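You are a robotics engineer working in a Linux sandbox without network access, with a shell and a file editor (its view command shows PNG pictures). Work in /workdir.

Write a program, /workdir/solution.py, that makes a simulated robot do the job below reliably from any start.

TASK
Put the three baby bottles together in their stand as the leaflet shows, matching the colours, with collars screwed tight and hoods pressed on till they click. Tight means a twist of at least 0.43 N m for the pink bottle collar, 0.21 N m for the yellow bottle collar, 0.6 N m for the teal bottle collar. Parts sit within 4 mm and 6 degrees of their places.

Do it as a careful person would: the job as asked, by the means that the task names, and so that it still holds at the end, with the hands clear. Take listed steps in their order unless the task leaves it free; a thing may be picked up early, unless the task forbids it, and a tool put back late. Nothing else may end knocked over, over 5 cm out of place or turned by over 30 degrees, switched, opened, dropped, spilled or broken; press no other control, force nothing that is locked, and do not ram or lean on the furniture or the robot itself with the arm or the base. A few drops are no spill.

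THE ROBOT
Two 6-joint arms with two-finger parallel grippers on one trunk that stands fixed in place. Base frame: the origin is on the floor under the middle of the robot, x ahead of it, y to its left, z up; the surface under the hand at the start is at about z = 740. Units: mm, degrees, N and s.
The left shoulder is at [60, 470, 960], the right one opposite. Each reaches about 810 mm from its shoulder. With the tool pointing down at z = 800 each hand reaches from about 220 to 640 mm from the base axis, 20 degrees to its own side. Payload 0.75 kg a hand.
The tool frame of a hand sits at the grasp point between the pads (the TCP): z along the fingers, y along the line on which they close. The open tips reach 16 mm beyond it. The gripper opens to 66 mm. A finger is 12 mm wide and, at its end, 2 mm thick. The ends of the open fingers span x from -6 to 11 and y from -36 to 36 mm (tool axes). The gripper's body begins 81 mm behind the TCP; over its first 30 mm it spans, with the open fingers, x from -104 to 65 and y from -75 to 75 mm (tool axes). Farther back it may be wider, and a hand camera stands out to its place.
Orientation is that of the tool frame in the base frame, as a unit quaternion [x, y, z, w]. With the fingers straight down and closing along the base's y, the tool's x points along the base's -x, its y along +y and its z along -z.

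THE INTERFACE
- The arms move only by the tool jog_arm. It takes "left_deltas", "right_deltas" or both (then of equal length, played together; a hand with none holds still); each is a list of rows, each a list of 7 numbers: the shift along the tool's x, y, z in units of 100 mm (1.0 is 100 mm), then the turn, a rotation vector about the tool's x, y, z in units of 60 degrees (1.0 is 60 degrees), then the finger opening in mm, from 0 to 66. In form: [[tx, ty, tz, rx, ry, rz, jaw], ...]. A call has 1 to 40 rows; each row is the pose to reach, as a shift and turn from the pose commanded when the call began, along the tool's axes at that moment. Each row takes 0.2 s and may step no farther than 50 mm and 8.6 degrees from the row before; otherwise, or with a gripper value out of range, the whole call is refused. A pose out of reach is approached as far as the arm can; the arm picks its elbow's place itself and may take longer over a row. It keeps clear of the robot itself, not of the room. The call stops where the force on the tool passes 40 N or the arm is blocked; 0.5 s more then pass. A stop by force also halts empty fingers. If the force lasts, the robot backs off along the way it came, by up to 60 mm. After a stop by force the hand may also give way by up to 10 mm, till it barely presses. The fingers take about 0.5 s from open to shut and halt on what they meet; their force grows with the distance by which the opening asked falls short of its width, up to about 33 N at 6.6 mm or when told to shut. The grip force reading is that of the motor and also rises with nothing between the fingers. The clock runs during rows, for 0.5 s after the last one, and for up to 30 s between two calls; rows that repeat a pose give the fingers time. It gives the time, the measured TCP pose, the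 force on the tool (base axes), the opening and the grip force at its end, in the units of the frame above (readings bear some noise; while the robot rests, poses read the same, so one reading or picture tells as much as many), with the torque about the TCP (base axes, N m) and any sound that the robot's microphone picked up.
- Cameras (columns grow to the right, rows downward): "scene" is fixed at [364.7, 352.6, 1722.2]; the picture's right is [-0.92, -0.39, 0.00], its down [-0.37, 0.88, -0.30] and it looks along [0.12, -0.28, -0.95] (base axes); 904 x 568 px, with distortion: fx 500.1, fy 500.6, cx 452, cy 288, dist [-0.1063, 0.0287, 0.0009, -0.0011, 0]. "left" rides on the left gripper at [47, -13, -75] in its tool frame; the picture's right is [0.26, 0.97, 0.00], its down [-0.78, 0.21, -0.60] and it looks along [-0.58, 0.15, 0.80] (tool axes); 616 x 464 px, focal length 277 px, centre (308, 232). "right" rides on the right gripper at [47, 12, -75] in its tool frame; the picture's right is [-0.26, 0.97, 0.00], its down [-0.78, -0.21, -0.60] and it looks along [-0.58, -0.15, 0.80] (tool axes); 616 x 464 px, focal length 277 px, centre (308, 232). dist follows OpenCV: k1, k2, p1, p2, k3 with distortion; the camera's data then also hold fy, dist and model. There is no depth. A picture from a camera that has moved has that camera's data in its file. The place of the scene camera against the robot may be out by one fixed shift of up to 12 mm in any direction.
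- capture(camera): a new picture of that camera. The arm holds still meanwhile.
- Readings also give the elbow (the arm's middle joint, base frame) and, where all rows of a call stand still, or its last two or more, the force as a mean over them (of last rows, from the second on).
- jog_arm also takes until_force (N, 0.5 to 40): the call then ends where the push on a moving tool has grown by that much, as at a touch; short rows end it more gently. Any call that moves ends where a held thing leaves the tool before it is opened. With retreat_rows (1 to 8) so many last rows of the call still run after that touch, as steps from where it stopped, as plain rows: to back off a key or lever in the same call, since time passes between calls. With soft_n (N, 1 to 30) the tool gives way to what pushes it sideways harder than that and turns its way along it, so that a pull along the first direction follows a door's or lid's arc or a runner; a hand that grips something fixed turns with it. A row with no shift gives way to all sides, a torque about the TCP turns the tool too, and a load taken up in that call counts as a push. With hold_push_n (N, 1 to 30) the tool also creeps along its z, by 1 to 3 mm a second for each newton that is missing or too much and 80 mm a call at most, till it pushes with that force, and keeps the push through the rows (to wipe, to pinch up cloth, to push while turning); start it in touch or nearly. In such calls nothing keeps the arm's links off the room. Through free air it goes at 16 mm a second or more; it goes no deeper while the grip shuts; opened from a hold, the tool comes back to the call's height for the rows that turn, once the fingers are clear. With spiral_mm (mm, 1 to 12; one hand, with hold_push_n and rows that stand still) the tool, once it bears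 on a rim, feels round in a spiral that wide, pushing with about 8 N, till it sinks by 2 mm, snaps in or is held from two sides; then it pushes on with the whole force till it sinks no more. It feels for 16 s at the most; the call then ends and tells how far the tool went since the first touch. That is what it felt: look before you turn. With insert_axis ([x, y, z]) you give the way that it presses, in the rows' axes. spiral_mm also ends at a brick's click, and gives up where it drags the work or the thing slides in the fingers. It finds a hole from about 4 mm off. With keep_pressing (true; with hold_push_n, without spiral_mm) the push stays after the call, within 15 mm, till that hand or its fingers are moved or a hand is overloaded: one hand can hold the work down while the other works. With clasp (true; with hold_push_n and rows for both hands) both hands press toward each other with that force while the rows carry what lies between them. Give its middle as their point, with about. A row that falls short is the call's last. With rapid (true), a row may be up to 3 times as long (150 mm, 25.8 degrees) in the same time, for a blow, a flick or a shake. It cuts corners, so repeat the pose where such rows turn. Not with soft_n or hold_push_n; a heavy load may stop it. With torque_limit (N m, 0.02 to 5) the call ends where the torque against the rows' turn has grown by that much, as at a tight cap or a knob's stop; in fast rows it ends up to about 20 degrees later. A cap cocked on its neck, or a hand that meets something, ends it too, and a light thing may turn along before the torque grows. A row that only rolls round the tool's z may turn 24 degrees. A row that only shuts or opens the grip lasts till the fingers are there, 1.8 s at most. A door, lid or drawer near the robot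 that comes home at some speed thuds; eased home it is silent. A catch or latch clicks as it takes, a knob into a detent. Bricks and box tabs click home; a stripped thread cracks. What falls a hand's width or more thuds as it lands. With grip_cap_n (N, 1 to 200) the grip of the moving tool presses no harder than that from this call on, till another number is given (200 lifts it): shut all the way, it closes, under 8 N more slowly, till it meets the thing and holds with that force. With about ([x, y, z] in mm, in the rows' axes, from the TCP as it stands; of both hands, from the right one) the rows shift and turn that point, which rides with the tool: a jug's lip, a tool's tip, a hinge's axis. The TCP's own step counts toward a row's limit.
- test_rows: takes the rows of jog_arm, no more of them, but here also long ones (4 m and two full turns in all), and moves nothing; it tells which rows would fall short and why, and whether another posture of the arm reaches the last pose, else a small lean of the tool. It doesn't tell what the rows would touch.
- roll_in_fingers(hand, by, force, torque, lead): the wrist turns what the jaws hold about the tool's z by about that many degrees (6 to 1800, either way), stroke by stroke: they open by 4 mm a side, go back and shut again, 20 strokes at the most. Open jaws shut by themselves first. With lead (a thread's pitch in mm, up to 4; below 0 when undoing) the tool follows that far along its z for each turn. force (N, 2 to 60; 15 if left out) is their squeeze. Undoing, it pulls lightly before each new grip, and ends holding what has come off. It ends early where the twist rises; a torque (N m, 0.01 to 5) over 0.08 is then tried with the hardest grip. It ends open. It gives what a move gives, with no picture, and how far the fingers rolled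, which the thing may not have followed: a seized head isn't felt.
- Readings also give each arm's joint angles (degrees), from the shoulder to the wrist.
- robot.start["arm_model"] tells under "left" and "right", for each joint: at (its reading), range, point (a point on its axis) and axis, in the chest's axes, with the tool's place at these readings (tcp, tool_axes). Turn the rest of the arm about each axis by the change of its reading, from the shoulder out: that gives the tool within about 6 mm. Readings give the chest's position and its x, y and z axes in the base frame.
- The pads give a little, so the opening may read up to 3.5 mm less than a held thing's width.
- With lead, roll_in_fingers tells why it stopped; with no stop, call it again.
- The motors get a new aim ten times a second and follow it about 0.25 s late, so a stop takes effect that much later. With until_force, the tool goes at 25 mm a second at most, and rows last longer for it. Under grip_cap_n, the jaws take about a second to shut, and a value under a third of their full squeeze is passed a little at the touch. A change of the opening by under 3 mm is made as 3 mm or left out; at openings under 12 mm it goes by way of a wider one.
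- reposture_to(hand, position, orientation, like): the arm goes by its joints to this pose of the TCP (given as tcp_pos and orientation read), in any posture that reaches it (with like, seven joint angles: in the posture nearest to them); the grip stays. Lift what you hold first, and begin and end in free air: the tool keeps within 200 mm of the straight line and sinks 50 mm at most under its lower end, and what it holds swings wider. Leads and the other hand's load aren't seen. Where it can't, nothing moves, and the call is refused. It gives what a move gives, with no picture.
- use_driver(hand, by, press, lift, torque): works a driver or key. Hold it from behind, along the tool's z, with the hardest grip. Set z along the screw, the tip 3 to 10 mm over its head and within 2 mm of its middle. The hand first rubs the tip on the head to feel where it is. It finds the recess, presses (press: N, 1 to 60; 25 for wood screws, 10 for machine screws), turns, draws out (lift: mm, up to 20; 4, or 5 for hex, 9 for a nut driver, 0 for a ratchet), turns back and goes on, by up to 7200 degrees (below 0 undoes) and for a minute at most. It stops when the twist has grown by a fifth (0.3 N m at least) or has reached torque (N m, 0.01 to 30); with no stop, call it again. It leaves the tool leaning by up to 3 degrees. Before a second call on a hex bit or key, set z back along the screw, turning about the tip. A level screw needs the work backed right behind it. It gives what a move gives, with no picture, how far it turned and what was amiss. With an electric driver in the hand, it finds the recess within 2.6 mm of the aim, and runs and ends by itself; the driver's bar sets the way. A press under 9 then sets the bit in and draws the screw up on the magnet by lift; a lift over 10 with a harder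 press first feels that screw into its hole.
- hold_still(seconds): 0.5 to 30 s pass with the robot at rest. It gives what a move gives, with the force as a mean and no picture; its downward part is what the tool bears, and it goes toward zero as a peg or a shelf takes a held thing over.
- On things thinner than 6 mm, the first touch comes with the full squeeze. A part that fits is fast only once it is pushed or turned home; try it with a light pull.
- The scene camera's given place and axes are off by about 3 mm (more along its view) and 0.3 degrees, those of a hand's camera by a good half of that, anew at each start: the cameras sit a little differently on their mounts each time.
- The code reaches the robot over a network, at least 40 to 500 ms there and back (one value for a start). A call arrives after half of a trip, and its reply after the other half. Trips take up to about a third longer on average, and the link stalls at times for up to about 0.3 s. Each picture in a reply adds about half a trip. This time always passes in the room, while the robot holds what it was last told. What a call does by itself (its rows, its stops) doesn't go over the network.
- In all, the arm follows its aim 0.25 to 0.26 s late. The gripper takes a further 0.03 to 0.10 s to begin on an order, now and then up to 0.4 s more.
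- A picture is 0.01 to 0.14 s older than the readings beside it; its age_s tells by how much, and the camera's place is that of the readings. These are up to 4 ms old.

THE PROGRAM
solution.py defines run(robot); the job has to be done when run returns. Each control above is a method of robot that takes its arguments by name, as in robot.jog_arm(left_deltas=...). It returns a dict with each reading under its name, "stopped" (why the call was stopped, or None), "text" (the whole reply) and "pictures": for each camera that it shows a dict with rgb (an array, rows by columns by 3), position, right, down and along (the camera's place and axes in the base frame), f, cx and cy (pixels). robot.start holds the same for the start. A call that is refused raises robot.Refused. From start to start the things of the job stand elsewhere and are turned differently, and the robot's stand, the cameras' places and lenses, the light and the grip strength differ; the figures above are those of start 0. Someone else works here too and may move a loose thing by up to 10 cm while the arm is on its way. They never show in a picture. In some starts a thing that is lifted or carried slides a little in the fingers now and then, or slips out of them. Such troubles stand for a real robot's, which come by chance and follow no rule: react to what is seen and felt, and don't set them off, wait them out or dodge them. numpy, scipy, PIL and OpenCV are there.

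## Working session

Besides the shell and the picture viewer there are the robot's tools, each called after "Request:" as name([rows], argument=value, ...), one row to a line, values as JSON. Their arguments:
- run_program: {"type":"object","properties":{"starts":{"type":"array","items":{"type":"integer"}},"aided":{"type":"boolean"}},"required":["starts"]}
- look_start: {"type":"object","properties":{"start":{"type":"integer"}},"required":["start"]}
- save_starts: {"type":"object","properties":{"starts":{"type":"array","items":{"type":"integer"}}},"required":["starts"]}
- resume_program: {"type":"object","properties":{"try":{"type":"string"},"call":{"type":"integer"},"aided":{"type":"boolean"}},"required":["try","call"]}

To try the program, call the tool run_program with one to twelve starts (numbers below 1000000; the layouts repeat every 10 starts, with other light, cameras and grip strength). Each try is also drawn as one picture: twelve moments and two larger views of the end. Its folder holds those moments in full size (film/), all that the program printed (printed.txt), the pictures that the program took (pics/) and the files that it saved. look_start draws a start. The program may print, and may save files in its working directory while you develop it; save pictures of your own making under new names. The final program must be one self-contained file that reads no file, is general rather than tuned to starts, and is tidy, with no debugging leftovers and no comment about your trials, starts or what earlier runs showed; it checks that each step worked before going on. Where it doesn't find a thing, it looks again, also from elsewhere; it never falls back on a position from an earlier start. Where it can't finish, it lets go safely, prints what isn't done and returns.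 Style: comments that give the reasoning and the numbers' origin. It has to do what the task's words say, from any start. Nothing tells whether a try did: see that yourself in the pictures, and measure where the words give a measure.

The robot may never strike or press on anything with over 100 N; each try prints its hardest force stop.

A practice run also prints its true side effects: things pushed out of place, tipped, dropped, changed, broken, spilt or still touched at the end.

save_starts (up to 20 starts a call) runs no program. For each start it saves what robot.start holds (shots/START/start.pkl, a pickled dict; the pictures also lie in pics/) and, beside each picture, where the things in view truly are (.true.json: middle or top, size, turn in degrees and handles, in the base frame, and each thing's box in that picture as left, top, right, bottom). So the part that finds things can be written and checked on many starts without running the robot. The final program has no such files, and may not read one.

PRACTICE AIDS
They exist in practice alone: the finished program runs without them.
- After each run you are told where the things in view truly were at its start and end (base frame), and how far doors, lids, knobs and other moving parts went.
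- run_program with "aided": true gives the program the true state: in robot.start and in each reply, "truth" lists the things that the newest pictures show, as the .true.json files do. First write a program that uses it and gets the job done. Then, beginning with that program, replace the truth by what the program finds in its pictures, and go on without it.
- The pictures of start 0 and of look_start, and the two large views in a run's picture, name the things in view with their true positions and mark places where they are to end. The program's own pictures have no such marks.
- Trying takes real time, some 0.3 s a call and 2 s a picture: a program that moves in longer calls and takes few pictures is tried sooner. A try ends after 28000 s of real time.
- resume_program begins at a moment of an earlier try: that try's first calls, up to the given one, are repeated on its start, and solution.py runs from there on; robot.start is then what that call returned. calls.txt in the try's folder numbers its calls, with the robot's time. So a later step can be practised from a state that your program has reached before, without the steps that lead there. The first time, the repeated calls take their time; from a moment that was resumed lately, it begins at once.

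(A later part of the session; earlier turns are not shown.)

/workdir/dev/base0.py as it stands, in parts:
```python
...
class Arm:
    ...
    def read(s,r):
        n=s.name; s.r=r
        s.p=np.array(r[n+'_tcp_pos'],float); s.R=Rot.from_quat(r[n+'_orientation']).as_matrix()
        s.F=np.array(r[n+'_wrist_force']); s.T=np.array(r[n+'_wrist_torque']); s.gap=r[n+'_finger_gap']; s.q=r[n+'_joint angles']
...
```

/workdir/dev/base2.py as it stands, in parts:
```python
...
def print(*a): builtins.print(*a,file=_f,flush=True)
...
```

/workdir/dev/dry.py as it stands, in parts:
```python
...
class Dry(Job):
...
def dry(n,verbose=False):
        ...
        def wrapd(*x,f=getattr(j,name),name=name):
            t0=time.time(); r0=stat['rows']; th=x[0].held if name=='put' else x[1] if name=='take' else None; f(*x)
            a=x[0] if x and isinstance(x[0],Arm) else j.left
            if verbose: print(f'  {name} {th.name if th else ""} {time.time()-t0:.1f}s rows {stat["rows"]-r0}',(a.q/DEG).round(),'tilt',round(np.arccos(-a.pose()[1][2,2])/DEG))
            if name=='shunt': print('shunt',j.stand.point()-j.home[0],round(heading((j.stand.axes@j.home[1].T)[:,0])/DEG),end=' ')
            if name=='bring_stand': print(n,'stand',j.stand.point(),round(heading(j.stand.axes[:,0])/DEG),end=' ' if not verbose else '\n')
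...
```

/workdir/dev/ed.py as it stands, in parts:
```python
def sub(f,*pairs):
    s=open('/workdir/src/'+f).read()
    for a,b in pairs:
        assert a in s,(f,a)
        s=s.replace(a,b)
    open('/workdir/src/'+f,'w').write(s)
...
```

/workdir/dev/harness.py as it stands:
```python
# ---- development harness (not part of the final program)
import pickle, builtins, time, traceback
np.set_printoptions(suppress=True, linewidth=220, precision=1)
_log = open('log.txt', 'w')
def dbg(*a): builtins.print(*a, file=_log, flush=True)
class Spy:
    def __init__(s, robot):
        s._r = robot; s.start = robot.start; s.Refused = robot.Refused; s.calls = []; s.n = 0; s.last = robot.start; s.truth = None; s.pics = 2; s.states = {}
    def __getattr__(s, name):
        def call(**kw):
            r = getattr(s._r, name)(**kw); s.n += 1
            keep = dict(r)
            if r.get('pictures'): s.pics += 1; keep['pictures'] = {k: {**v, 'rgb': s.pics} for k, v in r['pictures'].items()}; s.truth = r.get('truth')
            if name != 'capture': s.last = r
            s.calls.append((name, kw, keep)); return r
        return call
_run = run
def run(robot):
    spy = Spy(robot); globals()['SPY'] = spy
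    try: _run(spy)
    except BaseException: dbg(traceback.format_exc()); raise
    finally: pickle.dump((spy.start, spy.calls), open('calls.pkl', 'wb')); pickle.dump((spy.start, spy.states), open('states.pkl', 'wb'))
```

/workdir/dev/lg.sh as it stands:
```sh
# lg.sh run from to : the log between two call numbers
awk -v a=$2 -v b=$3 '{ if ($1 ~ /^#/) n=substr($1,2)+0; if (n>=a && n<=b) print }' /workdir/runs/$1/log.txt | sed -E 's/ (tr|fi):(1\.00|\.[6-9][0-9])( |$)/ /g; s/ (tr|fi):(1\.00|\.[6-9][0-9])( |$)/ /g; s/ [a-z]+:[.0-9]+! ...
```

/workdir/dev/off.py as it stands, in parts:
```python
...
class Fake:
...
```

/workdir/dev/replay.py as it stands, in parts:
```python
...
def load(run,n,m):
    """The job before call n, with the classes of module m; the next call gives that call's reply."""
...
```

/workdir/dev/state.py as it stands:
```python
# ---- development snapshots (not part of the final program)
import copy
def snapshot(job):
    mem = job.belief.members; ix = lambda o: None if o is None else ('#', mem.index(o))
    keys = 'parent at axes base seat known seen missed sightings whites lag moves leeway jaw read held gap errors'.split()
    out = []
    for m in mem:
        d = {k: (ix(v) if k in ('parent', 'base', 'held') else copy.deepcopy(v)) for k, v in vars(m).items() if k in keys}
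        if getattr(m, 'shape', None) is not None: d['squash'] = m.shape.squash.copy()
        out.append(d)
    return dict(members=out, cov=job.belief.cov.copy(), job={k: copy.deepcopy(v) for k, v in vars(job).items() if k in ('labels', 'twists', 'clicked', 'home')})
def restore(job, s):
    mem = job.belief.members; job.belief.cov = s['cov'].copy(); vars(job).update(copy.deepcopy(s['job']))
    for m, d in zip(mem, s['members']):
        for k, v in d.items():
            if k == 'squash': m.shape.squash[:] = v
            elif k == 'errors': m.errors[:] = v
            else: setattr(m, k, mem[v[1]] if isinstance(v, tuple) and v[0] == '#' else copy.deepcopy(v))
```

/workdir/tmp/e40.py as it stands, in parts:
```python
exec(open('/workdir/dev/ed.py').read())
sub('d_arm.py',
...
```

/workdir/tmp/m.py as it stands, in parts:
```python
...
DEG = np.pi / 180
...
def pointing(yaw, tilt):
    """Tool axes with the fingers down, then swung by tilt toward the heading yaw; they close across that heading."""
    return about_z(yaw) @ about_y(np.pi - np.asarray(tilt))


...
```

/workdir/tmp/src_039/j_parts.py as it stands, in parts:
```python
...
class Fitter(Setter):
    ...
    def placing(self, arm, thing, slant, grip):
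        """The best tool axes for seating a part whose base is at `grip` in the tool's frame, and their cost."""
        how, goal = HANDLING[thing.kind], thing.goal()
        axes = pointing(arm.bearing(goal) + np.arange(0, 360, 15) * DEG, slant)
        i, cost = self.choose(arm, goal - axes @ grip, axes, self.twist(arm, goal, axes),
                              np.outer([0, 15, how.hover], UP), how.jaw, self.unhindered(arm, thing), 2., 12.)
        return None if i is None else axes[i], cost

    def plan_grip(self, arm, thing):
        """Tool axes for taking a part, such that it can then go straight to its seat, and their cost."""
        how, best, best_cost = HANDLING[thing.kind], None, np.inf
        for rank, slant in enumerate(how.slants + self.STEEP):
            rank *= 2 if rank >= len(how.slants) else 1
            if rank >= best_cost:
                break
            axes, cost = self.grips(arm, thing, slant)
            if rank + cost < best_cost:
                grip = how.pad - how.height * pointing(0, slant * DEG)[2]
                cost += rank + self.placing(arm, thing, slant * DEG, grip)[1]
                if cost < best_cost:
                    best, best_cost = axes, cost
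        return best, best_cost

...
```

```bash
cd /workdir && export OMP_NUM_THREADS=1 && sed -i 's/round(np.arccos(-a.pose()\[1\]\[2,2\])\/DEG))$/round(np.arccos(min(1,-a.pose()[1][2,2]))\/DEG))/' dev/dry.py && cat > tmp/e41.py <<'EOF'
exec(open('/workdir/dev/ed.py').read())
sub('j_parts.py',
('''                grip = how.pad - how.height * pointing(0, slant * DEG)[2]
                cost += rank + self.placing(arm, thing, slant * DEG, grip)[1]
''','''                # A part may turn by some 4 degrees between the pads, which costs the hand 17 mm of its reach.
                firm, turned = (self.placing(arm, thing, held, how.pad - how.height * pointing(0, held)[2])[1]
                                for held in np.radians([slant, slant - 4 * np.sign(slant)]))
                cost += rank + np.clip(turned, firm, firm + 5)
'''))
EOF
python3 tmp/e41.py; python3 dev/dry.py 0 | tail -1; python3 - <<'EOF'
import sys; sys.path.insert(0,'/workdir/dev')
from dry import *
st,_=pickle.load(open(f'/workdir/runs/014_start1/calls.pkl','rb')); j=Dry(Fake(st)); print(j.right.links, j.right.limits/DEG)
EOF
(python3 dev/dry.py 0,1,2,3,4 v > tmp/c1 2>&1 & sleep 1; python3 dev/dry.py 5,6,7,8,9 v > tmp/c2 2>&1; wait); for f in b c; do grep -hE "put |Done|Not done|Setback|rows'" tmp/${f}1 tmp/${f}2 | awk '/put/{printf "%s(e%s) ", $NF, $(NF-5); next} /Done/{next} {print}'; done
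```

```text
0 {'rows': 1652} 10s
[305.9 300.  199.7] [[-175.   -92.8   -9.2 -175.  -105.  -175. ]
 [ 175.    81.2  166.8  175.   126.   175. ]]
20(e81.) 20(e107.) 20(e95.) 20(e76.) 20(e91.) 20(e101.) 32(e76.) 32(e65.) 32(e46.) 32(e63.) 32(e74.) 32(e43.) 0 {'rows': 1650} 9s
20(e81.) 20(e107.) 40(e102.) 20(e101.) 20(e91.) 40(e94.) 32(e76.) 32(e65.) 32(e46.) 32(e63.) 32(e74.) 32(e43.) 1 {'rows': 1666} 9s
20(e81.) 20(e107.) 30(e102.) 20(e91.) 20(e101.) 30(e90.) 32(e76.) 32(e65.) 32(e46.) 32(e63.) 32(e74.) 32(e43.) 2 {'rows': 1686} 9s
20(e96.) 20(e107.) 20(e65.) 20(e76.) 20(e91.) 20(e102.) 32(e76.) 32(e65.) 32(e46.) 32(e63.) 32(e74.) 32(e43.) 3 {'rows': 1638} 9s
20(e81.) 20(e107.) 20(e95.) 20(e76.) 20(e91.) 20(e101.) 32(e76.) 32(e65.) 32(e46.) 32(e63.) 32(e74.) 32(e43.) 4 {'rows': 1629} 8s
20(e81.) 20(e107.) 30(e102.) 20(e101.) 20(e91.) 30(e90.) 32(e76.) 32(e65.) 32(e46.) 32(e63.) 32(e74.) 32(e43.) 5 {'rows': 1661} 9s
20(e81.) 20(e107.) 30(e102.) 20(e101.) 20(e91.) 30(e90.) 32(e76.) 32(e65.) 32(e46.) 32(e63.) 32(e74.) 32(e43.) 6 {'rows': 1666} 10s
20(e81.) 20(e107.) 30(e102.) 20(e91.) arccos(eRuntimeWarning:) 30(e90.) 32(e76.) 32(e65.) 32(e46.) 32(e63.) 32(e74.) 32(e43.) 7 {'rows': 1675} 10s
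20(e96.) 20(e107.) 20(e65.) 20(e76.) 20(e91.) 20(e101.) 32(e76.) 32(e65.) 32(e46.) 32(e63.) 32(e74.) 32(e43.) 8 {'rows': 1735} 11s
20(e81.) 20(e107.) 20(e95.) 20(e91.) 20(e101.) 20(e76.) 32(e76.) 32(e65.) 32(e46.) Setback: cannot convert float NaN to integer
32(e63.) 32(e74.) 32(e43.) 9 {'rows': 1756} 12s
20(e81.) 20(e107.) 20(e95.) 20(e76.) 20(e91.) 20(e101.) 32(e76.) 32(e65.) 32(e46.) 32(e63.) 32(e74.) 40(e49.) 0 {'rows': 1652} 10s
20(e81.) 20(e107.) 40(e102.) 20(e101.) 20(e91.) 40(e94.) 32(e76.) 32(e65.) 32(e46.) 32(e63.) 32(e74.) 40(e49.) 1 {'rows': 1683} 10s
20(e81.) 20(e107.) 30(e102.) 20(e91.) 20(e101.) 30(e90.) 32(e76.) 32(e65.) 32(e46.) 32(e63.) 32(e74.) 40(e49.) 2 {'rows': 1687} 10s
20(e96.) 20(e107.) 20(e65.) 20(e76.) 20(e91.) 20(e102.) 32(e76.) 32(e65.) 32(e46.) 32(e63.) 32(e74.) 40(e49.) 3 {'rows': 1639} 10s
20(e81.) 20(e107.) 20(e95.) 20(e76.) 20(e91.) 20(e101.) 32(e76.) 32(e65.) 32(e46.) 32(e63.) 32(e74.) 40(e49.) 4 {'rows': 1631} 9s
20(e81.) 20(e107.) 30(e102.) 20(e101.) 20(e91.) 30(e90.) 32(e76.) 32(e65.) 32(e46.) 32(e63.) 32(e74.) 40(e49.) 5 {'rows': 1678} 11s
20(e81.) 20(e107.) 30(e102.) 20(e101.) 20(e91.) 30(e90.) 32(e76.) 32(e65.) 32(e46.) 32(e63.) 32(e74.) 40(e49.) 6 {'rows': 1665} 10s
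20(e81.) 20(e107.) 30(e102.) 20(e91.) 20(e101.) 30(e90.) 32(e76.) 32(e65.) 32(e46.) 32(e63.) 32(e74.) 40(e49.) 7 {'rows': 1686} 11s
20(e96.) 20(e107.) 20(e65.) 20(e76.) 20(e91.) 20(e101.) 32(e76.) 32(e65.) 32(e46.) 32(e63.) 32(e74.) 40(e49.) 8 {'rows': 1739} 12s
20(e81.) 20(e107.) 20(e95.) 20(e91.) 20(e101.) 20(e76.) 32(e76.) 32(e65.) 32(e46.) 32(e63.) 32(e74.) 40(e49.) 9 {'rows': 1766} 12s
```

```bash
cd /workdir && export OMP_NUM_THREADS=1 && cat dev/resume.py; sh dev/lg.sh 039_start9318 590 604 170 | head -50
```

```text
# resume.py RUN CALL [script]: builds a solution.py that goes on from a saved state; the script may define go_on(job)
import pickle,sys,glob,base64,zlib,os
start,S=pickle.load(open(f'/workdir/runs/{sys.argv[1]}/states.pkl','rb'))
start=dict(start); start['pictures']={k:{a:b for a,b in v.items() if a!='rgb'} for k,v in start['pictures'].items()}
blob=base64.b64encode(zlib.compress(pickle.dumps((start,S[int(sys.argv[2])])))).decode()
rd=lambda f:open(f).read()
src=''.join(map(rd,sorted(glob.glob('/workdir/src/*.py'))))
src+=f'''
def go_on(job): job.run()
def run(robot):
    import base64,zlib
    start,s=pickle.loads(zlib.decompress(base64.b64decode({blob!r})))
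    now,robot.start=robot.start,start
    job=Job(robot); restore(job,s); go_on(job)
'''+(rd(sys.argv[3]) if len(sys.argv)>3 else '')+rd('/workdir/dev/harness.py')+rd('/workdir/dev/state.py')+rd('/workdir/dev/trace.py')
open('/workdir/solution.py','w').write(src); compile(src,'solution.py','exec')
#590 L t=1110 n=3 (438.7,93.0,803.6) q6=129 F(-5,4,3) T(0.01,0.18,0.05) gap 52.4 cap200 
#591 L t=1116 n=32 (450.6,8.9,804.0) q6=116 F(-10,10,6) T(-0.03,0.20,-0.16) gap 52.4 
#592 L t=1119 n=3 (450.6,9.0,803.9) q6=116 F(-2,2,0) T(0.03,-0.13,0.17) gap 66.0 cap200 
#593 L t=1121 n=8 (472.2,67.1,836.7) q6=117 F(10,-6,-5) T(-0.03,-0.11,0.20) gap 66.0 
#594 L t=1127 n=24 (303.9,147.8,974.0) q6=3 F(5,-5,-1) T(-0.06,-0.03,0.01) gap 66.0 
#595 look left 0.3s st:.69 ph:.86 yh:.96 pb:.88 th:.80 yb:.96 pc:.96 tb:.89 yc:1.00 tc:1.00
#596 look scene 0.2s st:.99 th:.74 yh:.82 tb:.80 tc:.92 yb:.83 yc:.98
== shunt left pink bottle #596
#597 L t=1131 n=5 (368.0,143.0,910.1) q6=3 F(1,-2,4) T(0.14,0.19,0.10) gap 66.0 
#598 L leap t=1132 (384.4,136.4,867.2) dq (-0.1,-1.0,-0.7,0.7,0.4,-0.6) 
#599 L t=1135 n=10 (280.4,154.0,822.6) q6=-1 F(3,-4,3) T(0.24,0.03,0.09) gap 66.0 
#600 look left 0.3s st:.92 pb:.88 pc:.62 ph:.86 yb:.90 yh:.89 tb:.91 yc:.98
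#601 look right 0.1s 
#602 L t=1138 n=10 (291.6,89.2,804.4) q6=-5 F(-3,4,4) T(-0.24,-0.10,-0.11) gap 66.0 
#603 L t=1140 n=3 (292.5,88.4,804.4) q6=-5 F(-3,5,5) T(-0.16,-0.07,-0.05) gap 52.1 cap200 
#604 L t=1146 n=26 (511.5,222.6,803.5) q6=-33 F(-12,3,10) T(0.05,0.14,0.03) gap 52.1 
```

```bash
cd /workdir && export OMP_NUM_THREADS=1 && (python3 dev/rand.py 0 18 > tmp/r1 2>&1 & sleep 1; python3 dev/rand.py 18 36 > tmp/r2 2>&1; wait); cat tmp/r1 tmp/r2 | awk '{print $2}' | sort | uniq -c; grep -h "Setback\|FAIL" tmp/r1 tmp/r2 | cut -c1-220
```

```text
     36 OK
```

```bash
cd /workdir && python3 dev/resume.py 039_start9318 596 && echo ok
```

```text
ok
```

Request:
resume_program(try="039_start9318", call=596)

```text
start 9318: the program ran to its end; ended at 1214 s after 36 calls; force stops 0; side effects: none; picture: runs/040_start9318/film.png
truly, at the start (base frame, mm): wooden bottle stand middle [555.0, 125.0, 758.0], turned -107.0 degrees; pink baby bottle middle [482.0, 440.0, 804.0], turned -99.0 degrees; bottle teat middle [385.0, 370.0, 766.0], turned -99.0 degrees; yellow baby bottle middle [566.0, 426.0, 804.0], turned -74.0 degrees; bottle teat middle [468.0, 357.0, 766.0], turned -99.0 degrees; teal baby bottle middle [398.0, 453.0, 804.0], turned -49.0 degrees; bottle teat middle [552.0, 343.0, 766.0], turned -99.0 degrees; pink bottle collar middle [655.0, -164.0, 755.0], turned -102.0 degrees; pink bottle hood middle [472.0, -206.0, 766.0], turned -102.0 degrees; yellow bottle collar middle [489.0, -127.0, 755.0], turned -102.0 degrees; yellow bottle hood middle [555.0, -224.0, 766.0], turned -102.0 degrees; teal bottle collar middle [572.0, -146.0, 755.0], turned -102.0 degrees; teal bottle hood middle [638.0, -242.0, 766.0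], turned -102.0 degrees; drying tray middle [476.0, 400.0, 747.0], turned -99.0 degrees; drying tray middle [563.0, -185.0, 747.0], turned -102.0 degrees
truly, at the end (base frame, mm): wooden bottle stand middle [559.0, 126.0, 758.0], turned -107.0 degrees; pink baby bottle middle [585.0, 210.0, 805.0], turned 159.0 degrees; yellow baby bottle middle [558.0, 125.0, 805.0], turned 145.0 degrees; teal baby bottle middle [532.0, 42.0, 805.0], turned 153.0 degrees; pink bottle collar middle [585.0, 210.0, 863.0], turned -119.0 degrees; pink bottle hood middle [585.0, 210.0, 888.0], turned -58.0 degrees; yellow bottle collar middle [558.0, 125.0, 863.0], turned 180.0 degrees; yellow bottle hood middle [558.0, 125.0, 888.0], turned -147.0 degrees; teal bottle collar middle [532.0, 42.0, 863.0], turned 162.0 degrees; teal bottle hood middle [532.0, 42.0, 888.0], turned -157.0 degrees; drying tray middle [476.0, 400.0, 747.0], turned -99.0 degrees
Done. Twists read: pink 0.81 N m, yellow 0.47 N m, teal 0.86 N m
```

```bash
cd /workdir && sh dev/build.sh final && awk 'length>120{print FILENAME": "FNR}' solution.py; wc solution.py; cat src/b_shapes.py src/c_belief.py
```

```text
  2009  13837 110220 solution.py


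# ----------------------------------------------------------------------------------------------------------- shapes
# Sizes are measured from pictures of the parts and of the hand.

TABLE_Z = 740.
TRAY_FLOOR = 5.
STAND_SIZE = np.array([270., 84., 36.])
WELL_PITCH, WELL_RADIUS, WELL_FLOOR = 88., 28., 6.
THREAD = 6.                         # a collar goes down by this much as it is screwed on, in a little over two turns
COLOURS = ('pink', 'yellow', 'teal')

# Each material's look as logarithms of brightness, red/green and blue/green, all against the table top.
PAINTS = dict(table=(0, 0, 0), pink=(-.25, .45, .21), yellow=(-.4, .18, -.9), teal=(-.6, -.6, 0),
              amber=(-.25, .17, -.53), wood=(.02, .1, -.25), tray=(-.8, -.08, .13), glass=(-.2, -.04, .045),
              black=(-1.7, .07, -.09))
PAINTS |= {f'dark {name}': np.add(PAINTS[name], (-.8, 0, 0)) for name in COLOURS + ('wood',)}
PAINT = {name: i for i, name in enumerate(PAINTS)}
LOOKS = np.array(list(PAINTS.values()))
SHADED = np.array([PAINT[f'dark {name}' if name in COLOURS else name] for name in PAINTS])
BEHIND = -1                         # stands for the paint of whatever lies behind an edge


def ring(radius, height, count=24):
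    angle = np.arange(count) * 2 * np.pi / count
    return np.c_[radius * np.cos(angle), radius * np.sin(angle), np.full(count, height)]


def box(xs, ys, zs):
    return np.array([(x, y, z) for x in xs for y in ys for z in zs], float)


def circle_edge(radius, height):
    points = ring(radius, height, 48)
    return points, np.cross(UP, points) * 2 * np.pi / 48


def straight_edge(a, b, step=5.):
    a, b = np.array(a, float), np.array(b, float)
    count = int(norm(b - a) / step) + 1
    return a + (np.arange(count)[:, None] + .5) / count * (b - a), np.tile((b - a) / count, (count, 1))


class Shape:
    """A union of convex solids, each given as (corners, paint). Holes are painted on: (middle, radius, paint, rim's).

    `edges(eye)` yields the lines that a camera at `eye` can see, as (points, steps along the line, paint inside,
    paint outside, which points count). The inside is on the left of the steps.
    """
    vagueness = .25                 # how far the real thing may differ from this model
    sheen = 0.                      # how far in from its outline a glossy thing mirrors the room, not its own paint

    def __init__(self, solids, holes=()):
        self.holes, self.squash = holes, np.ones(3)     # a soft thing is seen scaled by this while it is gripped
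        solids = solids + [(np.vstack([ring(radius, -.1), ring(radius, .1)]) + middle, paint)
                           for middle, radius, paint, _ in holes]
        planes = [np.unique(ConvexHull(corners).equations.round(4), axis=0) for corners, _ in solids]
        self.solids, self.paints = solids, np.array([PAINT[paint] for _, paint in solids])
        self.firsts = np.cumsum([0] + [len(p) for p in planes[:-1]])
        self.normals, self.offsets = np.vstack(planes)[:, :3], np.vstack(planes)[:, 3]
        self.corners = np.vstack([corners for corners, _ in solids])
        self.middle, self.half = (self.corners.min(0) + self.corners.max(0)) / 2, np.ptp(self.corners, axis=0) / 2
        self.radius = norm(self.corners - self.middle).max()

    def skin(self, step):
        """Points all over the surface, about a step apart."""
        points = [self.corners]
        for corners, _ in self.solids:
            for a, b, c in corners[ConvexHull(corners).simplices]:
                t = np.linspace(0, 1, int(2 * max(norm(b - a), norm(c - a)) / step) + 2)
                points += [a + u * (b - a) + t[t <= 1.001 - u, None] * (c - a) for u in t]
        points = np.vstack(points)
        return points[np.unique((points / step).round(), axis=0, return_index=True)[1]]

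    def edges(self, eye):
        for middle, radius, paint, rim in self.holes:
            points, steps = circle_edge(radius, 0)
            yield points + middle, -steps if middle[2] else steps, rim, paint, True

    def distance(self, points):
        """Never more than the true distance; the bounding box cuts off the reach of sharp corners."""
        planes = np.maximum.reduceat(points @ self.normals.T + self.offsets, self.firsts, axis=-1).min(-1)
        return np.maximum(planes, (abs(points - self.middle) - self.half).max(-1))

    def hit(self, eye, rays):
        """How far each ray goes till it enters the shape, and the paint there."""
        normals = self.normals / self.squash
        slope = rays @ normals.T + 1e-9
        depth = -(normals @ eye + self.offsets) / slope
        enter = np.maximum.reduceat(np.where(slope < 0, depth, 0), self.firsts, axis=1)
        leave = np.minimum.reduceat(np.where(slope > 0, depth, np.inf), self.firsts, axis=1)
        depth = np.where((enter > 0) & (enter < leave), enter, np.inf)
        return depth.min(1), self.paints[depth.argmin(1)]


class Turned(Shape):
    """A body of revolution, from (radius, height) points; each stretch has the paint last named."""

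    def __init__(self, *profile, holes=(), sheen=0.):
        self.profile, self.skins, self.sheen = [], [], sheen
        for item in profile:
            if isinstance(item, str):
                paint = item
            else:
                self.profile.append(item)
                self.skins.append(paint)
        self.stretches = list(zip(self.profile, self.profile[1:], self.skins[1:]))
        self.height = self.profile[-1][1]
        super().__init__([(np.vstack([ring(*a), ring(*b)]), paint) for a, b, paint in self.stretches if b[1] > a[1]],
                         holes)

    def edges(self, eye):
        yield from super().edges(eye)
        around, away, last = unit(ring(1, 0, 48)), norm(eye[:2]) + 1e-6, None
        for (r0, z0), (r1, z1), paint in self.stretches:
            rise, taper = z1 - z0, r0 - r1
            front = rise * (around @ eye - r0) + taper * (eye[2] - z0) > 0
            if last:
                points, steps = circle_edge(r0, z0)
                yield points, steps, paint, None, front & ~last[0]
                yield points, -steps, last[1], None, last[0] & ~front
                yield points, steps, paint, last[1], front & last[0] & (paint != last[1])
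            last = front, paint
            cosine = (r0 - taper * (eye[2] - z0) / rise) / away if rise > 2 else 1
            for side in (1, -1) if abs(cosine) < 1 else ():
                out = about_z(heading(eye) + side * np.arccos(cosine))[:, 0]
                points, steps = straight_edge(r0 * out + z0 * UP, r1 * out + z1 * UP, 3.)
                yield points, side * steps, paint, None, True


class Stand(Shape):
    def __init__(self):
        x, y, z = STAND_SIZE / [2, 2, 1]
        self.outline = np.array([(x, y, 0), (-x, y, 0), (-x, -y, 0), (x, -y, 0)])
        self.wells = np.outer([-1, 0, 1], [WELL_PITCH, 0, 0])
        slab = lambda *heights: box((-x, x), (-y, y), heights)
        super().__init__([(slab(z - .1, z), 'wood'), (slab(0, z - .1), 'dark wood')],
                         [(well + z * UP, WELL_RADIUS, 'dark wood', 'wood') for well in self.wells])

    def edges(self, eye):
        yield from super().edges(eye)
        top = STAND_SIZE[2] * UP
        for a, b in zip(self.outline, np.roll(self.outline, -1, axis=0)):
            front = np.cross(b - a, UP) @ (eye - a) > 0
            yield *straight_edge(a + top, b + top), 'wood', 'dark wood' if front else None, True
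            yield *straight_edge(a, b), 'dark wood', None, front


class Tray(Shape):
    vagueness = 1.
    HALF, RIM, CORNER = np.array([85., 130., 0.]), 12.4, 20.4

    def __init__(self):
        bends = ring(self.CORNER, 0, 12)
        self.outline = np.vstack([np.roll(bends, -3 * i, axis=0)[:4] + (self.HALF - self.CORNER) * [x, y, 0]
                                  for i, (x, y) in enumerate(((1, 1), (-1, 1), (-1, -1), (1, -1)))])
        slab = lambda corners, top: (np.vstack([corners, corners + top * UP]), 'tray')
        sides = [np.roll(self.outline, -4 * i - 2, axis=0)[:4] for i in range(4)]
        super().__init__([slab(self.outline, TRAY_FLOOR)] + [slab(side, self.RIM) for side in sides])

    def edges(self, eye):
        """Only the rim's far sides: the near ones merge with their shadows."""
        rim = self.outline + self.RIM * UP
        for a, b in zip(rim, np.roll(rim, -1, axis=0)):
            yield *straight_edge(a, b, 8.), 'tray', None, unit(np.cross(b - a, UP)) @ unit(eye - a) < .15


class Finger(Shape):
    """In tool axes, with the pad's face at y = 0; `side` is the sign of y on which the finger lies."""
    vagueness = .15
    BLADE = np.array([(8.4, 0, 15.6), (-1, -.1, 16.95), (8.33, 2.51, 15.64), (-1, 2.5, 16.9),
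                      (21, 4, -43), (-22.24, 5.65, -43), (20.62, 26.43, -43), (-22, 26.4, -43)])
    TIP = BLADE[:2].mean(0)
    ROOT = np.vstack([BLADE[4:], box((-26, 29), (5, 32), (-51, -72))])

    def __init__(self, side):
        self.side = side
        super().__init__([(corners * [1, side, 1], 'black') for corners in (self.BLADE, self.ROOT)])

    def edges(self, eye):
        """The two long edges that stand out as the hand's own camera sees them."""
        corners = self.BLADE * [1, self.side, 1]
        for a, b in ((6, 2), (1, 5)):
            points, steps = straight_edge(corners[a], corners[b], 3.)
            yield points, self.side * steps, 'black', None, (points[:, 2] > -18) & (points[:, 2] < 14)


def part_shape(kind, colour):
    hole = lambda height, radius: (height * UP, radius, f'dark {colour}', colour)
    return {'bottle': lambda: Turned('glass', (0, 0), (27, 0), (27, 69.1), colour, (27, 84.4), 'glass', (17.5, 103.6),
                                     (17.5, 118.3), (0, 118.3)),
            'teat': lambda: Turned('amber', (0, 0), (12.5, 0), (12.5, 7.4), (17.5, 7.4), (17.5, 10.2), (12.5, 10.2),
                                   (12.5, 19.6), (5, 30.4), (5, 40.6), (2.8, 43), (0, 43)),
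            'collar': lambda: Turned(colour, (0, 0), (23.7, 0), (23.7, 12.8), (20.4, 12.8), (20.4, 18), (19, 20),
                                     (0, 20), holes=[hole(20, 13.4), hole(0, 19.5)]),
            'hood': lambda: Turned(colour, (0, 0), (23.1, 0), (22.4, 30.2), (20.7, 38), (15, 43.1), (0, 43.1),
                                   sheen=2.5),
            }[kind]()


# The gripper's body in tool axes: slide rail, spare camera block, wrist, and the camera on its own side.
def palm_shape(side):
    return Shape([(corners, 'black') for corners in (
        box((-28, 32), (-76, 76), (-120, -72)), box((-111, -25), (-22, 22), (-130, -81)),
        box((-30, 30), (-32, 32), (-230, -120)), box((25, 66), (-2 * side, 28 * side), (-97, -70)))])


def link_shape(length):
    return Shape([(np.vstack([ring(45, -35, 8), ring(45, length + 35, 8)]), 'black')])


TABLE = Shape([(box((175, 1000), (-900, 900), (TABLE_Z - 50, TABLE_Z)), 'table')])
PLATFORM = Shape([(box((-300, 175), (-700, 700), (600, 833)), 'black')])       # what the arms stand on


# -------------------------------------------------------------------------------------- what is known, and how well

class Belief:
    """The errors of all poses and of both arms form one Gaussian, so a look at one thing also tells of the others.

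    Each member owns some of its columns, and can `nudge` itself by a correction.
    """

    def __init__(self):
        self.cov, self.members = np.zeros((0, 0)), []

    def enrol(self, member, sigmas):
        first = len(self.cov)
        self.cov = np.pad(self.cov, (0, len(sigmas)))
        self.cov[first:, first:] = np.diag(np.square(sigmas))
        self.members.append(member)
        return slice(first, len(self.cov))

    def nudge(self, correction):
        for member in self.members:
            member.nudge(correction[member.columns])


class Body:
    """Something with a pose in the frame of its parent: an arm, another body, or None for the base frame."""

    def __init__(self, belief, name, shape=None, paint='black'):
        self.belief, self.name, self.shape, self.paint = belief, name, shape, paint
        self.columns = belief.enrol(self, np.zeros(6))
        self.parent, self.at, self.axes = None, np.zeros(3), np.eye(3)

    def put(self, parent, at, axes, shift, swing, pivot=None):
        """Starts afresh at a pose, with the doubts given as for `loosen`."""
        self.parent, self.at, self.axes = parent, np.array(at, float), axes
        self.belief.cov[self.columns] = self.belief.cov[:, self.columns] = 0
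        return self.loosen(shift, swing, pivot)

    def loosen(self, shift, swing, pivot=None):
        """Adds doubt: sigmas along, and in degrees about, the parent's axes; the swing is about `pivot`."""
        root = np.eye(6)
        if pivot is not None:
            root[:3, 3:] = skew(pivot - self.at)
        root = root * np.r_[shift * np.ones(3), swing * np.full(3, DEG)]
        self.belief.cov[self.columns, self.columns] += root @ root.T
        return self

    def nudge(self, correction):
        self.at, self.axes = self.at + correction[:3], turn(correction[3:]) @ self.axes

    def frame(self):
        return self.parent.pose() if self.parent else (np.zeros(3), np.eye(3))

    def pose(self):
        at, axes = self.frame()
        return at + axes @ self.at, axes @ self.axes

    def point(self, height=0.):
        at, axes = self.pose()
        return at + height * axes[:, 2]

    def middle(self):
        at, axes = self.pose()
        return at + axes @ self.shape.middle

    def motion(self, point):
        """How the errors shift a point that rides on this body (three rows), and turn the body (three rows)."""
        jac = self.parent.motion(point) if self.parent else np.zeros((6, len(self.belief.cov)))
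        at, axes = self.frame()
        lever = skew(at + axes @ self.at - point)
        jac[:, self.columns] += np.block([[axes, lever @ axes], [np.zeros((3, 3)), axes]])
        return jac
```

```bash
cd /workdir && cat src/e_vision.py
```

```text
# --------------------------------------------------------------------------------------------------------- pictures

CONTRAST = np.array([.15, 1., 1.])  # shading changes brightness far more than hue, so brightness counts little


def likeness(looks, paint):
    """1 for a pixel that looks like the paint, 0 for one that does not. Light bleaches a hue, and shade deepens it."""
    paint, chroma = LOOKS[paint], looks[..., 1:]
    strength = np.sum(chroma * paint[..., 1:], axis=-1) / (norm(paint[..., 1:]) ** 2 + 1e-6)
    nearest = paint[..., 1:] * np.clip(strength, np.clip(.35 - looks[..., 0], .15, .45), 2.2)[..., None]
    off = norm(chroma - nearest) / (.08 + .2 * norm(nearest))
    return np.exp(-.5 * (off ** 2 + (looks[..., 0] - paint[..., 0]) ** 2))


class Camera(Body):
    def __init__(self, robot, belief, name, arm=None):
        super().__init__(belief, name)
        picture = robot.start['pictures'][name]
        at, axes = arm.pose() if arm else (np.zeros(3), np.eye(3))
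        view = turn(turn_vector(np.transpose([picture[key] for key in ('right', 'down', 'along')])))
        # The stated errors of the mounts; the scene camera has a shift of up to 12 mm on top.
        self.put(arm, (picture['position'] - at) @ axes, axes.T @ view, *(([1.3, 1.3, 2.2], .15) if arm else (7., .3)))
        self.whites = []            # the table's colour in its pictures so far


class Edges:
    """Points on a thing's visible edges: in its own frame, with their normals in the picture, paints and weights."""

    def __init__(self, points, normals, inside, outside, weights, faint, sheen):
        self.points, self.normals, self.inside, self.outside, self.weights = points, normals, inside, outside, weights
        self.faint, self.sheen = faint, sheen


class View:
    """One picture, with the means to fit the models of things to it."""
    BORDER = 60                     # room for what straightening the lens pushes outward

    def __init__(self, camera, picture, solids):
        self.camera, self.solids = camera, solids
        rgb, self.valid = picture['rgb'], np.ones(picture['rgb'].shape[:2], np.uint8)
        self.focal = np.array([picture['f'], picture.get('fy', picture['f'])])
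        self.centre = np.array([picture['cx'], picture['cy']]) - .5
        if picture.get('dist') is not None:
            lens = lambda centre: np.r_[np.c_[np.diag(self.focal), centre], [[0, 0, 1]]]
            maps = cv2.initUndistortRectifyMap(lens(self.centre), np.array(picture['dist']), None,
                                               lens(self.centre + self.BORDER),
                                               tuple(n + 2 * self.BORDER for n in rgb.shape[1::-1]), cv2.CV_32FC1)
            rgb, self.valid = cv2.remap(rgb, *maps, cv2.INTER_CUBIC), cv2.remap(self.valid, *maps, cv2.INTER_NEAREST)
            self.centre = self.centre + self.BORDER
        self.valid = cv2.erode(self.valid, np.ones((11, 11)), borderType=cv2.BORDER_CONSTANT, borderValue=0)
        self.rgb = cv2.GaussianBlur(rgb.astype(np.float32), (0, 0), .7)
        self.refresh()
        # 200 is a well lit table; the 12 keeps the grain of dark pixels from passing for colour.
        logs = np.log((self.rgb * (200 / self.white()).astype(np.float32) + 12) / 212)
        self.looks = np.dstack([logs.mean(2), logs[..., 0] - logs[..., 1], logs[..., 2] - logs[..., 1]])

    def refresh(self):
        self.eye, self.axes = self.camera.pose()
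        self.scene = self.solids()

    def white(self):
        """The bare table's colour, which takes out the camera's cast and exposure."""
        pixels = np.mgrid[8:self.rgb.shape[1]:16, 8:self.rgb.shape[0]:16].reshape(2, -1).T
        depth, paint, _ = self.trace(pixels)
        spots = self.eye + self.rays(pixels) * np.minimum(depth, 1e4)[:, None]
        near = (spots[:, 0] > 200) & (spots[:, 0] < 680) & (abs(spots[:, 1]) < 500)
        colours = self.sample(self.rgb, pixels)[(paint == PAINT['table']) & near & self.shows(pixels)]
        if len(colours) > 100 or not self.camera.whites:
            colours = colours if len(colours) > 10 else self.rgb.reshape(-1, 3)
            self.camera.whites.append(np.median(colours[colours.sum(1) >= np.median(colours.sum(1))], axis=0) * .96)
        return np.median(self.camera.whites[-7:], axis=0)

    def project(self, points):
        local = (points - self.eye) @ self.axes
        return local[..., :2] / np.maximum(local[..., 2:], 5) * self.focal + self.centre

    def rays(self, pixels):
        return unit(np.c_[(pixels - self.centre) / self.focal, np.ones(len(pixels))]) @ self.axes.T

    def shows(self, pixels):
        return self.sample(self.valid, pixels, cv2.INTER_NEAREST) > 0

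    @staticmethod
    def sample(image, pixels, how=cv2.INTER_LINEAR):
        grid = np.asarray(pixels, np.float32).reshape((-1,) + pixels.shape[-2:])
        values = cv2.remap(image, grid, None, how, borderMode=cv2.BORDER_REPLICATE)
        return values.reshape(pixels.shape[:-1] + image.shape[2:])

    def trace(self, pixels, instead=None):
        """Depth, paint and owner of what the model has at these pixels; `instead` is a solid in another place."""
        rays = self.rays(pixels)
        depth, paint = np.full(len(rays), np.inf), np.full(len(rays), PAINT['table'])
        owners = np.full(len(rays), None)
        scene = [solid for solid in self.scene if solid[3] is not instead[3]] + [instead] if instead else self.scene
        for shape, at, axes, owner in scene:
            middle = at + axes @ shape.middle - self.eye
            near = np.flatnonzero(middle @ middle - np.maximum(rays @ middle, 0) ** 2 < shape.radius ** 2)
            if len(near):
                far, skin = shape.hit((self.eye - at) @ axes, rays[near] @ axes)
                first = far < depth[near]
                depth[near[first]], paint[near[first]], owners[near[first]] = far[first], skin[first], owner
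        return depth, paint, owners

    def edges(self, thing, at, axes):
        """The edges that the thing would show at this pose, or None."""
        parts, squash = [], thing.shape.squash
        for points, steps, inside, outside, counts in thing.shape.edges((self.eye - at) @ axes / squash):
            k = np.broadcast_to(counts, len(points))
            parts.append((points[k] * squash, steps[k] * squash,
                          np.full(k.sum(), PAINT[inside]), np.full(k.sum(), PAINT.get(outside, BEHIND))))
        local, steps, inside, outside = map(np.concatenate, zip(*parts))
        points = at + local @ axes.T
        pixels = self.project(points)
        keep = ((points - self.eye) @ self.axes[:, 2] > 20) & self.shows(pixels)
        if keep.sum() < 4:
            return None
        local, steps, inside, outside = (a[keep] for a in (local, steps, inside, outside))
        points, pixels = points[keep], pixels[keep]
        along = (self.project(points + .1 * steps @ axes.T) - pixels) * 10
        normals = unit(along[:, ::-1] * [-1, 1])
        traced = self.trace(np.vstack([pixels, pixels - 2 * normals, pixels + 2.5 * normals]),
                            (thing.shape, at, axes, thing))
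        depth, paint, owners = (a.reshape(3, -1) for a in traced)
        behind = depth - norm(points - self.eye)
        keep = ((behind[0] > -3) & (owners[1] == thing) & (paint[1] == inside)
                & np.where(outside == BEHIND, behind[2] > -3, (paint[2] == outside) & (owners[2] == thing)))
        # In front of another part of its own colour, a part stands out only by the shadow that it casts.
        faint = (paint[2] == inside) & (owners[2] != thing)
        outside = np.where(faint, SHADED[inside], paint[2])
        # A point counts by the stretch of edge it stands for, and by the contrast to be expected there.
        contrast = np.sqrt((LOOKS[inside] - LOOKS[outside]) ** 2 @ CONTRAST)
        weights = np.minimum(norm(along) / 4, 1.5) * np.minimum(contrast / .3, 1)
        weights[(inside == PAINT['glass']) & (outside != PAINT[thing.paint])] *= .4
        keep &= contrast > .05
        if keep.sum() < 4:
            return None
        sheen = thing.shape.sheen * self.focal[0] / norm(points - self.eye)
        return Edges(*(a[keep] for a in (local, normals, inside, outside, weights, faint, sheen)))

    def response(self, edges, pixels, reach=2.):
        """For pixels[edge point, place]: from 0 to 1, how like the expected edge the picture is there."""
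        inner = self.sample(self.looks, pixels - (np.maximum(edges.sheen, reach)[:, None] * edges.normals)[:, None])
        outer = self.sample(self.looks, pixels + reach * edges.normals[:, None])
        expected = LOOKS[edges.inside] - LOOKS[edges.outside]
        probe = expected * CONTRAST / (expected ** 2 @ CONTRAST)[:, None]
        share = ((inner - outer) @ probe[:, :, None])[..., 0]
        share = np.where(edges.inside[:, None] == PAINT['glass'], abs(share), share)    # glass is lighter or darker
        return np.clip(3 * share - .2, 0, 1) * np.minimum(1.5 * likeness(inner, edges.inside[:, None]), 1)

    def slopes(self, points, middle):
        """Pixels per shift of, and turn about, `middle`: [point, pixel axis, 6]."""
        local = (points - self.eye) @ self.axes
        shift = (self.axes.T[:2] - (local[:, :2] / local[:, 2:])[..., None] * self.axes[:, 2])
        shift = shift * (self.focal / local[:, 2:])[..., None]
        return np.concatenate([shift, np.cross((points - middle)[:, None], shift)], axis=2)

    def scatter(self, edges, at, axes, middle, root):
        """Tries poses drawn from the doubt (root @ root.T), and narrows down on the best. Gives its twist."""
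        some = slice(None, None, 1 + len(edges.points) // 90)
        few = Edges(*(a[some] for a in vars(edges).values()))
        points = at + few.points @ axes.T
        pixels, slopes = self.project(points), self.slopes(points, middle) @ root
        best, spread, random = np.zeros(6), 1.3 * np.eye(6), np.random.default_rng(0)
        for _ in range(5):
            blur = np.sqrt(np.mean(norm(slopes @ spread) ** 2))
            if blur < 1:
                break
            tries = best + random.normal(size=(int(np.clip(30 * blur ** 2, 150, 2500)), 6)) @ spread.T
            tries[0] = best
            found = self.response(few, pixels[:, None] + (slopes @ tries.T).swapaxes(1, 2), np.clip(blur / 4, 2, 4))
            order = np.argsort(.01 * norm(tries) ** 2 - few.weights @ found / few.weights.sum())
            best = tries[order[0]]
            spread = np.linalg.cholesky(.3 * np.cov(tries[order[:12]].T) + .06 * spread @ spread.T)
        return root @ best

    def snap(self, edges, pixels, reach):
        """Looks along each normal for the edge. Gives where it is and how sure that is."""
        steps = np.arange(-reach - 1, reach + 1.01, .5)
        line = pixels[:, None] + steps[:, None] * edges.normals[:, None]
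        colours = self.sample(self.rgb, line)
        sharp, like = norm(colours[:, 2:] - colours[:, :-2]), self.response(edges, line[:, 1:-1])
        peaks = (sharp[:, 1:-1] >= sharp[:, :-2]) & (sharp[:, 1:-1] >= sharp[:, 2:])
        merit = peaks * (np.sqrt(sharp) * like)[:, 1:-1] * np.exp(-.5 * (steps[2:-2] / reach) ** 2)
        rows, k = np.arange(len(pixels)), merit.argmax(1) + 1
        a, b, c = (sharp[rows, k + i] for i in (-1, 0, 1))
        place = steps[k + 1] + np.clip(.25 * (a - c) / np.minimum(a - 2 * b + c, -1e-3), -.5, .5)
        return pixels + place[:, None] * edges.normals, like[rows, k] * np.minimum(b / 6, 1) * (merit.max(1) > 0)

    def misses(self, fit, at, axes):
        return np.sum((fit.pixels - self.project(at + fit.points @ axes.T)) * fit.normals, axis=1)

    def evidence(self, fit, at, axes, middle):
        """Information matrix and vector of a fit on the thing's twist about `middle`."""
        slopes = np.sum(self.slopes(at + fit.points @ axes.T, middle) * fit.normals[..., None], axis=1)
        weighted = slopes.T * fit.trust
        return weighted @ slopes, weighted @ self.misses(fit, at, axes)

    def vagueness(self, thing, middle):
        """What no number of edge points can average out: the model's errors and a third of a pixel."""
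        sigma = np.hypot(thing.shape.vagueness, norm(middle - self.eye) / self.focal[0] / 3)
        return np.diag(np.repeat([sigma, sigma / thing.shape.radius], 3) ** 2)

    def fit(self, thing, at, axes, doubt):
        """Fits the thing near a pose; `doubt` is the covariance of a twist about its middle. None if it is hidden."""
        middle = at + axes @ thing.shape.middle
        moved = lambda twist: (middle + twist[:3] + turn(twist[3:]) @ (at - middle), turn(twist[3:]) @ axes)
        doubt = doubt + self.vagueness(thing, middle)
        fit = self.edges(thing, at, axes)
        if not fit:
            return None
        twist = self.scatter(fit, at, axes, middle, np.linalg.cholesky(doubt))
        for reach in (4, 3, 2):
            fit = self.edges(thing, *moved(twist)) if reach != 3 and twist.any() else fit
            if not fit:
                return None
            here, turned = moved(twist)
            fit.pixels, fit.sure = self.snap(fit, self.project(here + fit.points @ turned.T), reach)
            for _ in range(2):
                # An edge point is good to a third of the reach; those that stray farther are weighted down.
                misses, slack = self.misses(fit, *moved(twist)), reach / 3
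                fit.trust = fit.weights * fit.sure / (slack + misses ** 2 / (4 * slack)) ** 2
                matrix, vector = self.evidence(fit, *moved(twist), middle + twist[:3])
                twist = np.linalg.solve(np.eye(6) + doubt @ matrix, doubt @ (vector + matrix @ twist))
        # Glass alone is no proof: only the band tells one bottle from another.
        plain = fit.weights * ~fit.faint
        telling = plain * ((fit.inside != PAINT['glass']) | (fit.outside == PAINT[thing.paint]))
        fit.thing, fit.pose, fit.extent = thing, moved(twist), 4 * telling.sum()
        shown = fit.sure / (1 + (misses / 1.8) ** 4)
        fit.quality = min(weights @ shown / (weights.sum() + 1e-6) for weights in (telling, plain))
        fit.surprise = np.sqrt(twist @ np.linalg.solve(doubt, twist))
        return fit

    def fill(self, fit):
        """How far the picture has the thing's own colour within the outline; this tells a hood from a collar."""
        thing, (at, axes) = fit.thing, fit.pose
        corners = self.project(at + thing.shape.corners @ axes.T)
        pixels = corners.min(0) + np.ptp(corners, axis=0) * np.mgrid[:1:24j, :1:24j].reshape(2, -1).T
        _, paint, owners = self.trace(pixels, (thing.shape, at, axes, thing))
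        own = (owners == thing) & (paint == PAINT[thing.paint]) & self.shows(pixels)
        like = likeness(self.sample(self.looks, pixels), PAINT[thing.paint])[own]
        return np.minimum(2.5 * like, 1).sum() / (own.sum() + 1e-6)

    def spots(self, paint, height, size):
        """Likely places of a patch of a paint and size at a height, as (position, yaw), the best first."""
        cell, corner = 4., np.array([180., -620.])
        grid = np.mgrid[:170, :310].transpose(1, 2, 0) * cell + corner
        points = np.dstack([grid, np.full(grid.shape[:2], height)])
        pixels = self.project(points)
        seen = self.shows(pixels) & ((points - self.eye) @ self.axes[:, 2] > 20)
        looks = self.sample(self.looks, pixels)
        plan = seen * likeness(looks, PAINT[paint]) * (1 - likeness(looks, PAINT['table']))
        span = int(norm(np.array(size)) / 2 / cell) + 5
        offsets = np.mgrid[-span:span + 1, -span:span + 1].transpose(1, 2, 0) * cell
        yaws, scores = np.arange(0, 180, 5 if size[0] != size[1] else 180) * DEG, []
        for yaw in yaws:
            out = (abs(offsets @ about_z(yaw)[:2, :2]) - np.array(size) / 2).max(2)
            patch, border = (out < 0) & (out > -25), (out > 4) & (out < 16)
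            scores.append(cv2.filter2D(plan, -1, patch / patch.sum() - border / border.sum()))
        score, yaw = np.max(scores, axis=0), yaws[np.argmax(scores, axis=0)]
        peaks = np.argwhere((score == cv2.dilate(score, np.ones((11, 11)))) & (score > .04) & seen)
        return [(points[i, j], yaw[i, j]) for i, j in sorted(peaks, key=lambda p: -score[tuple(p)])]
```

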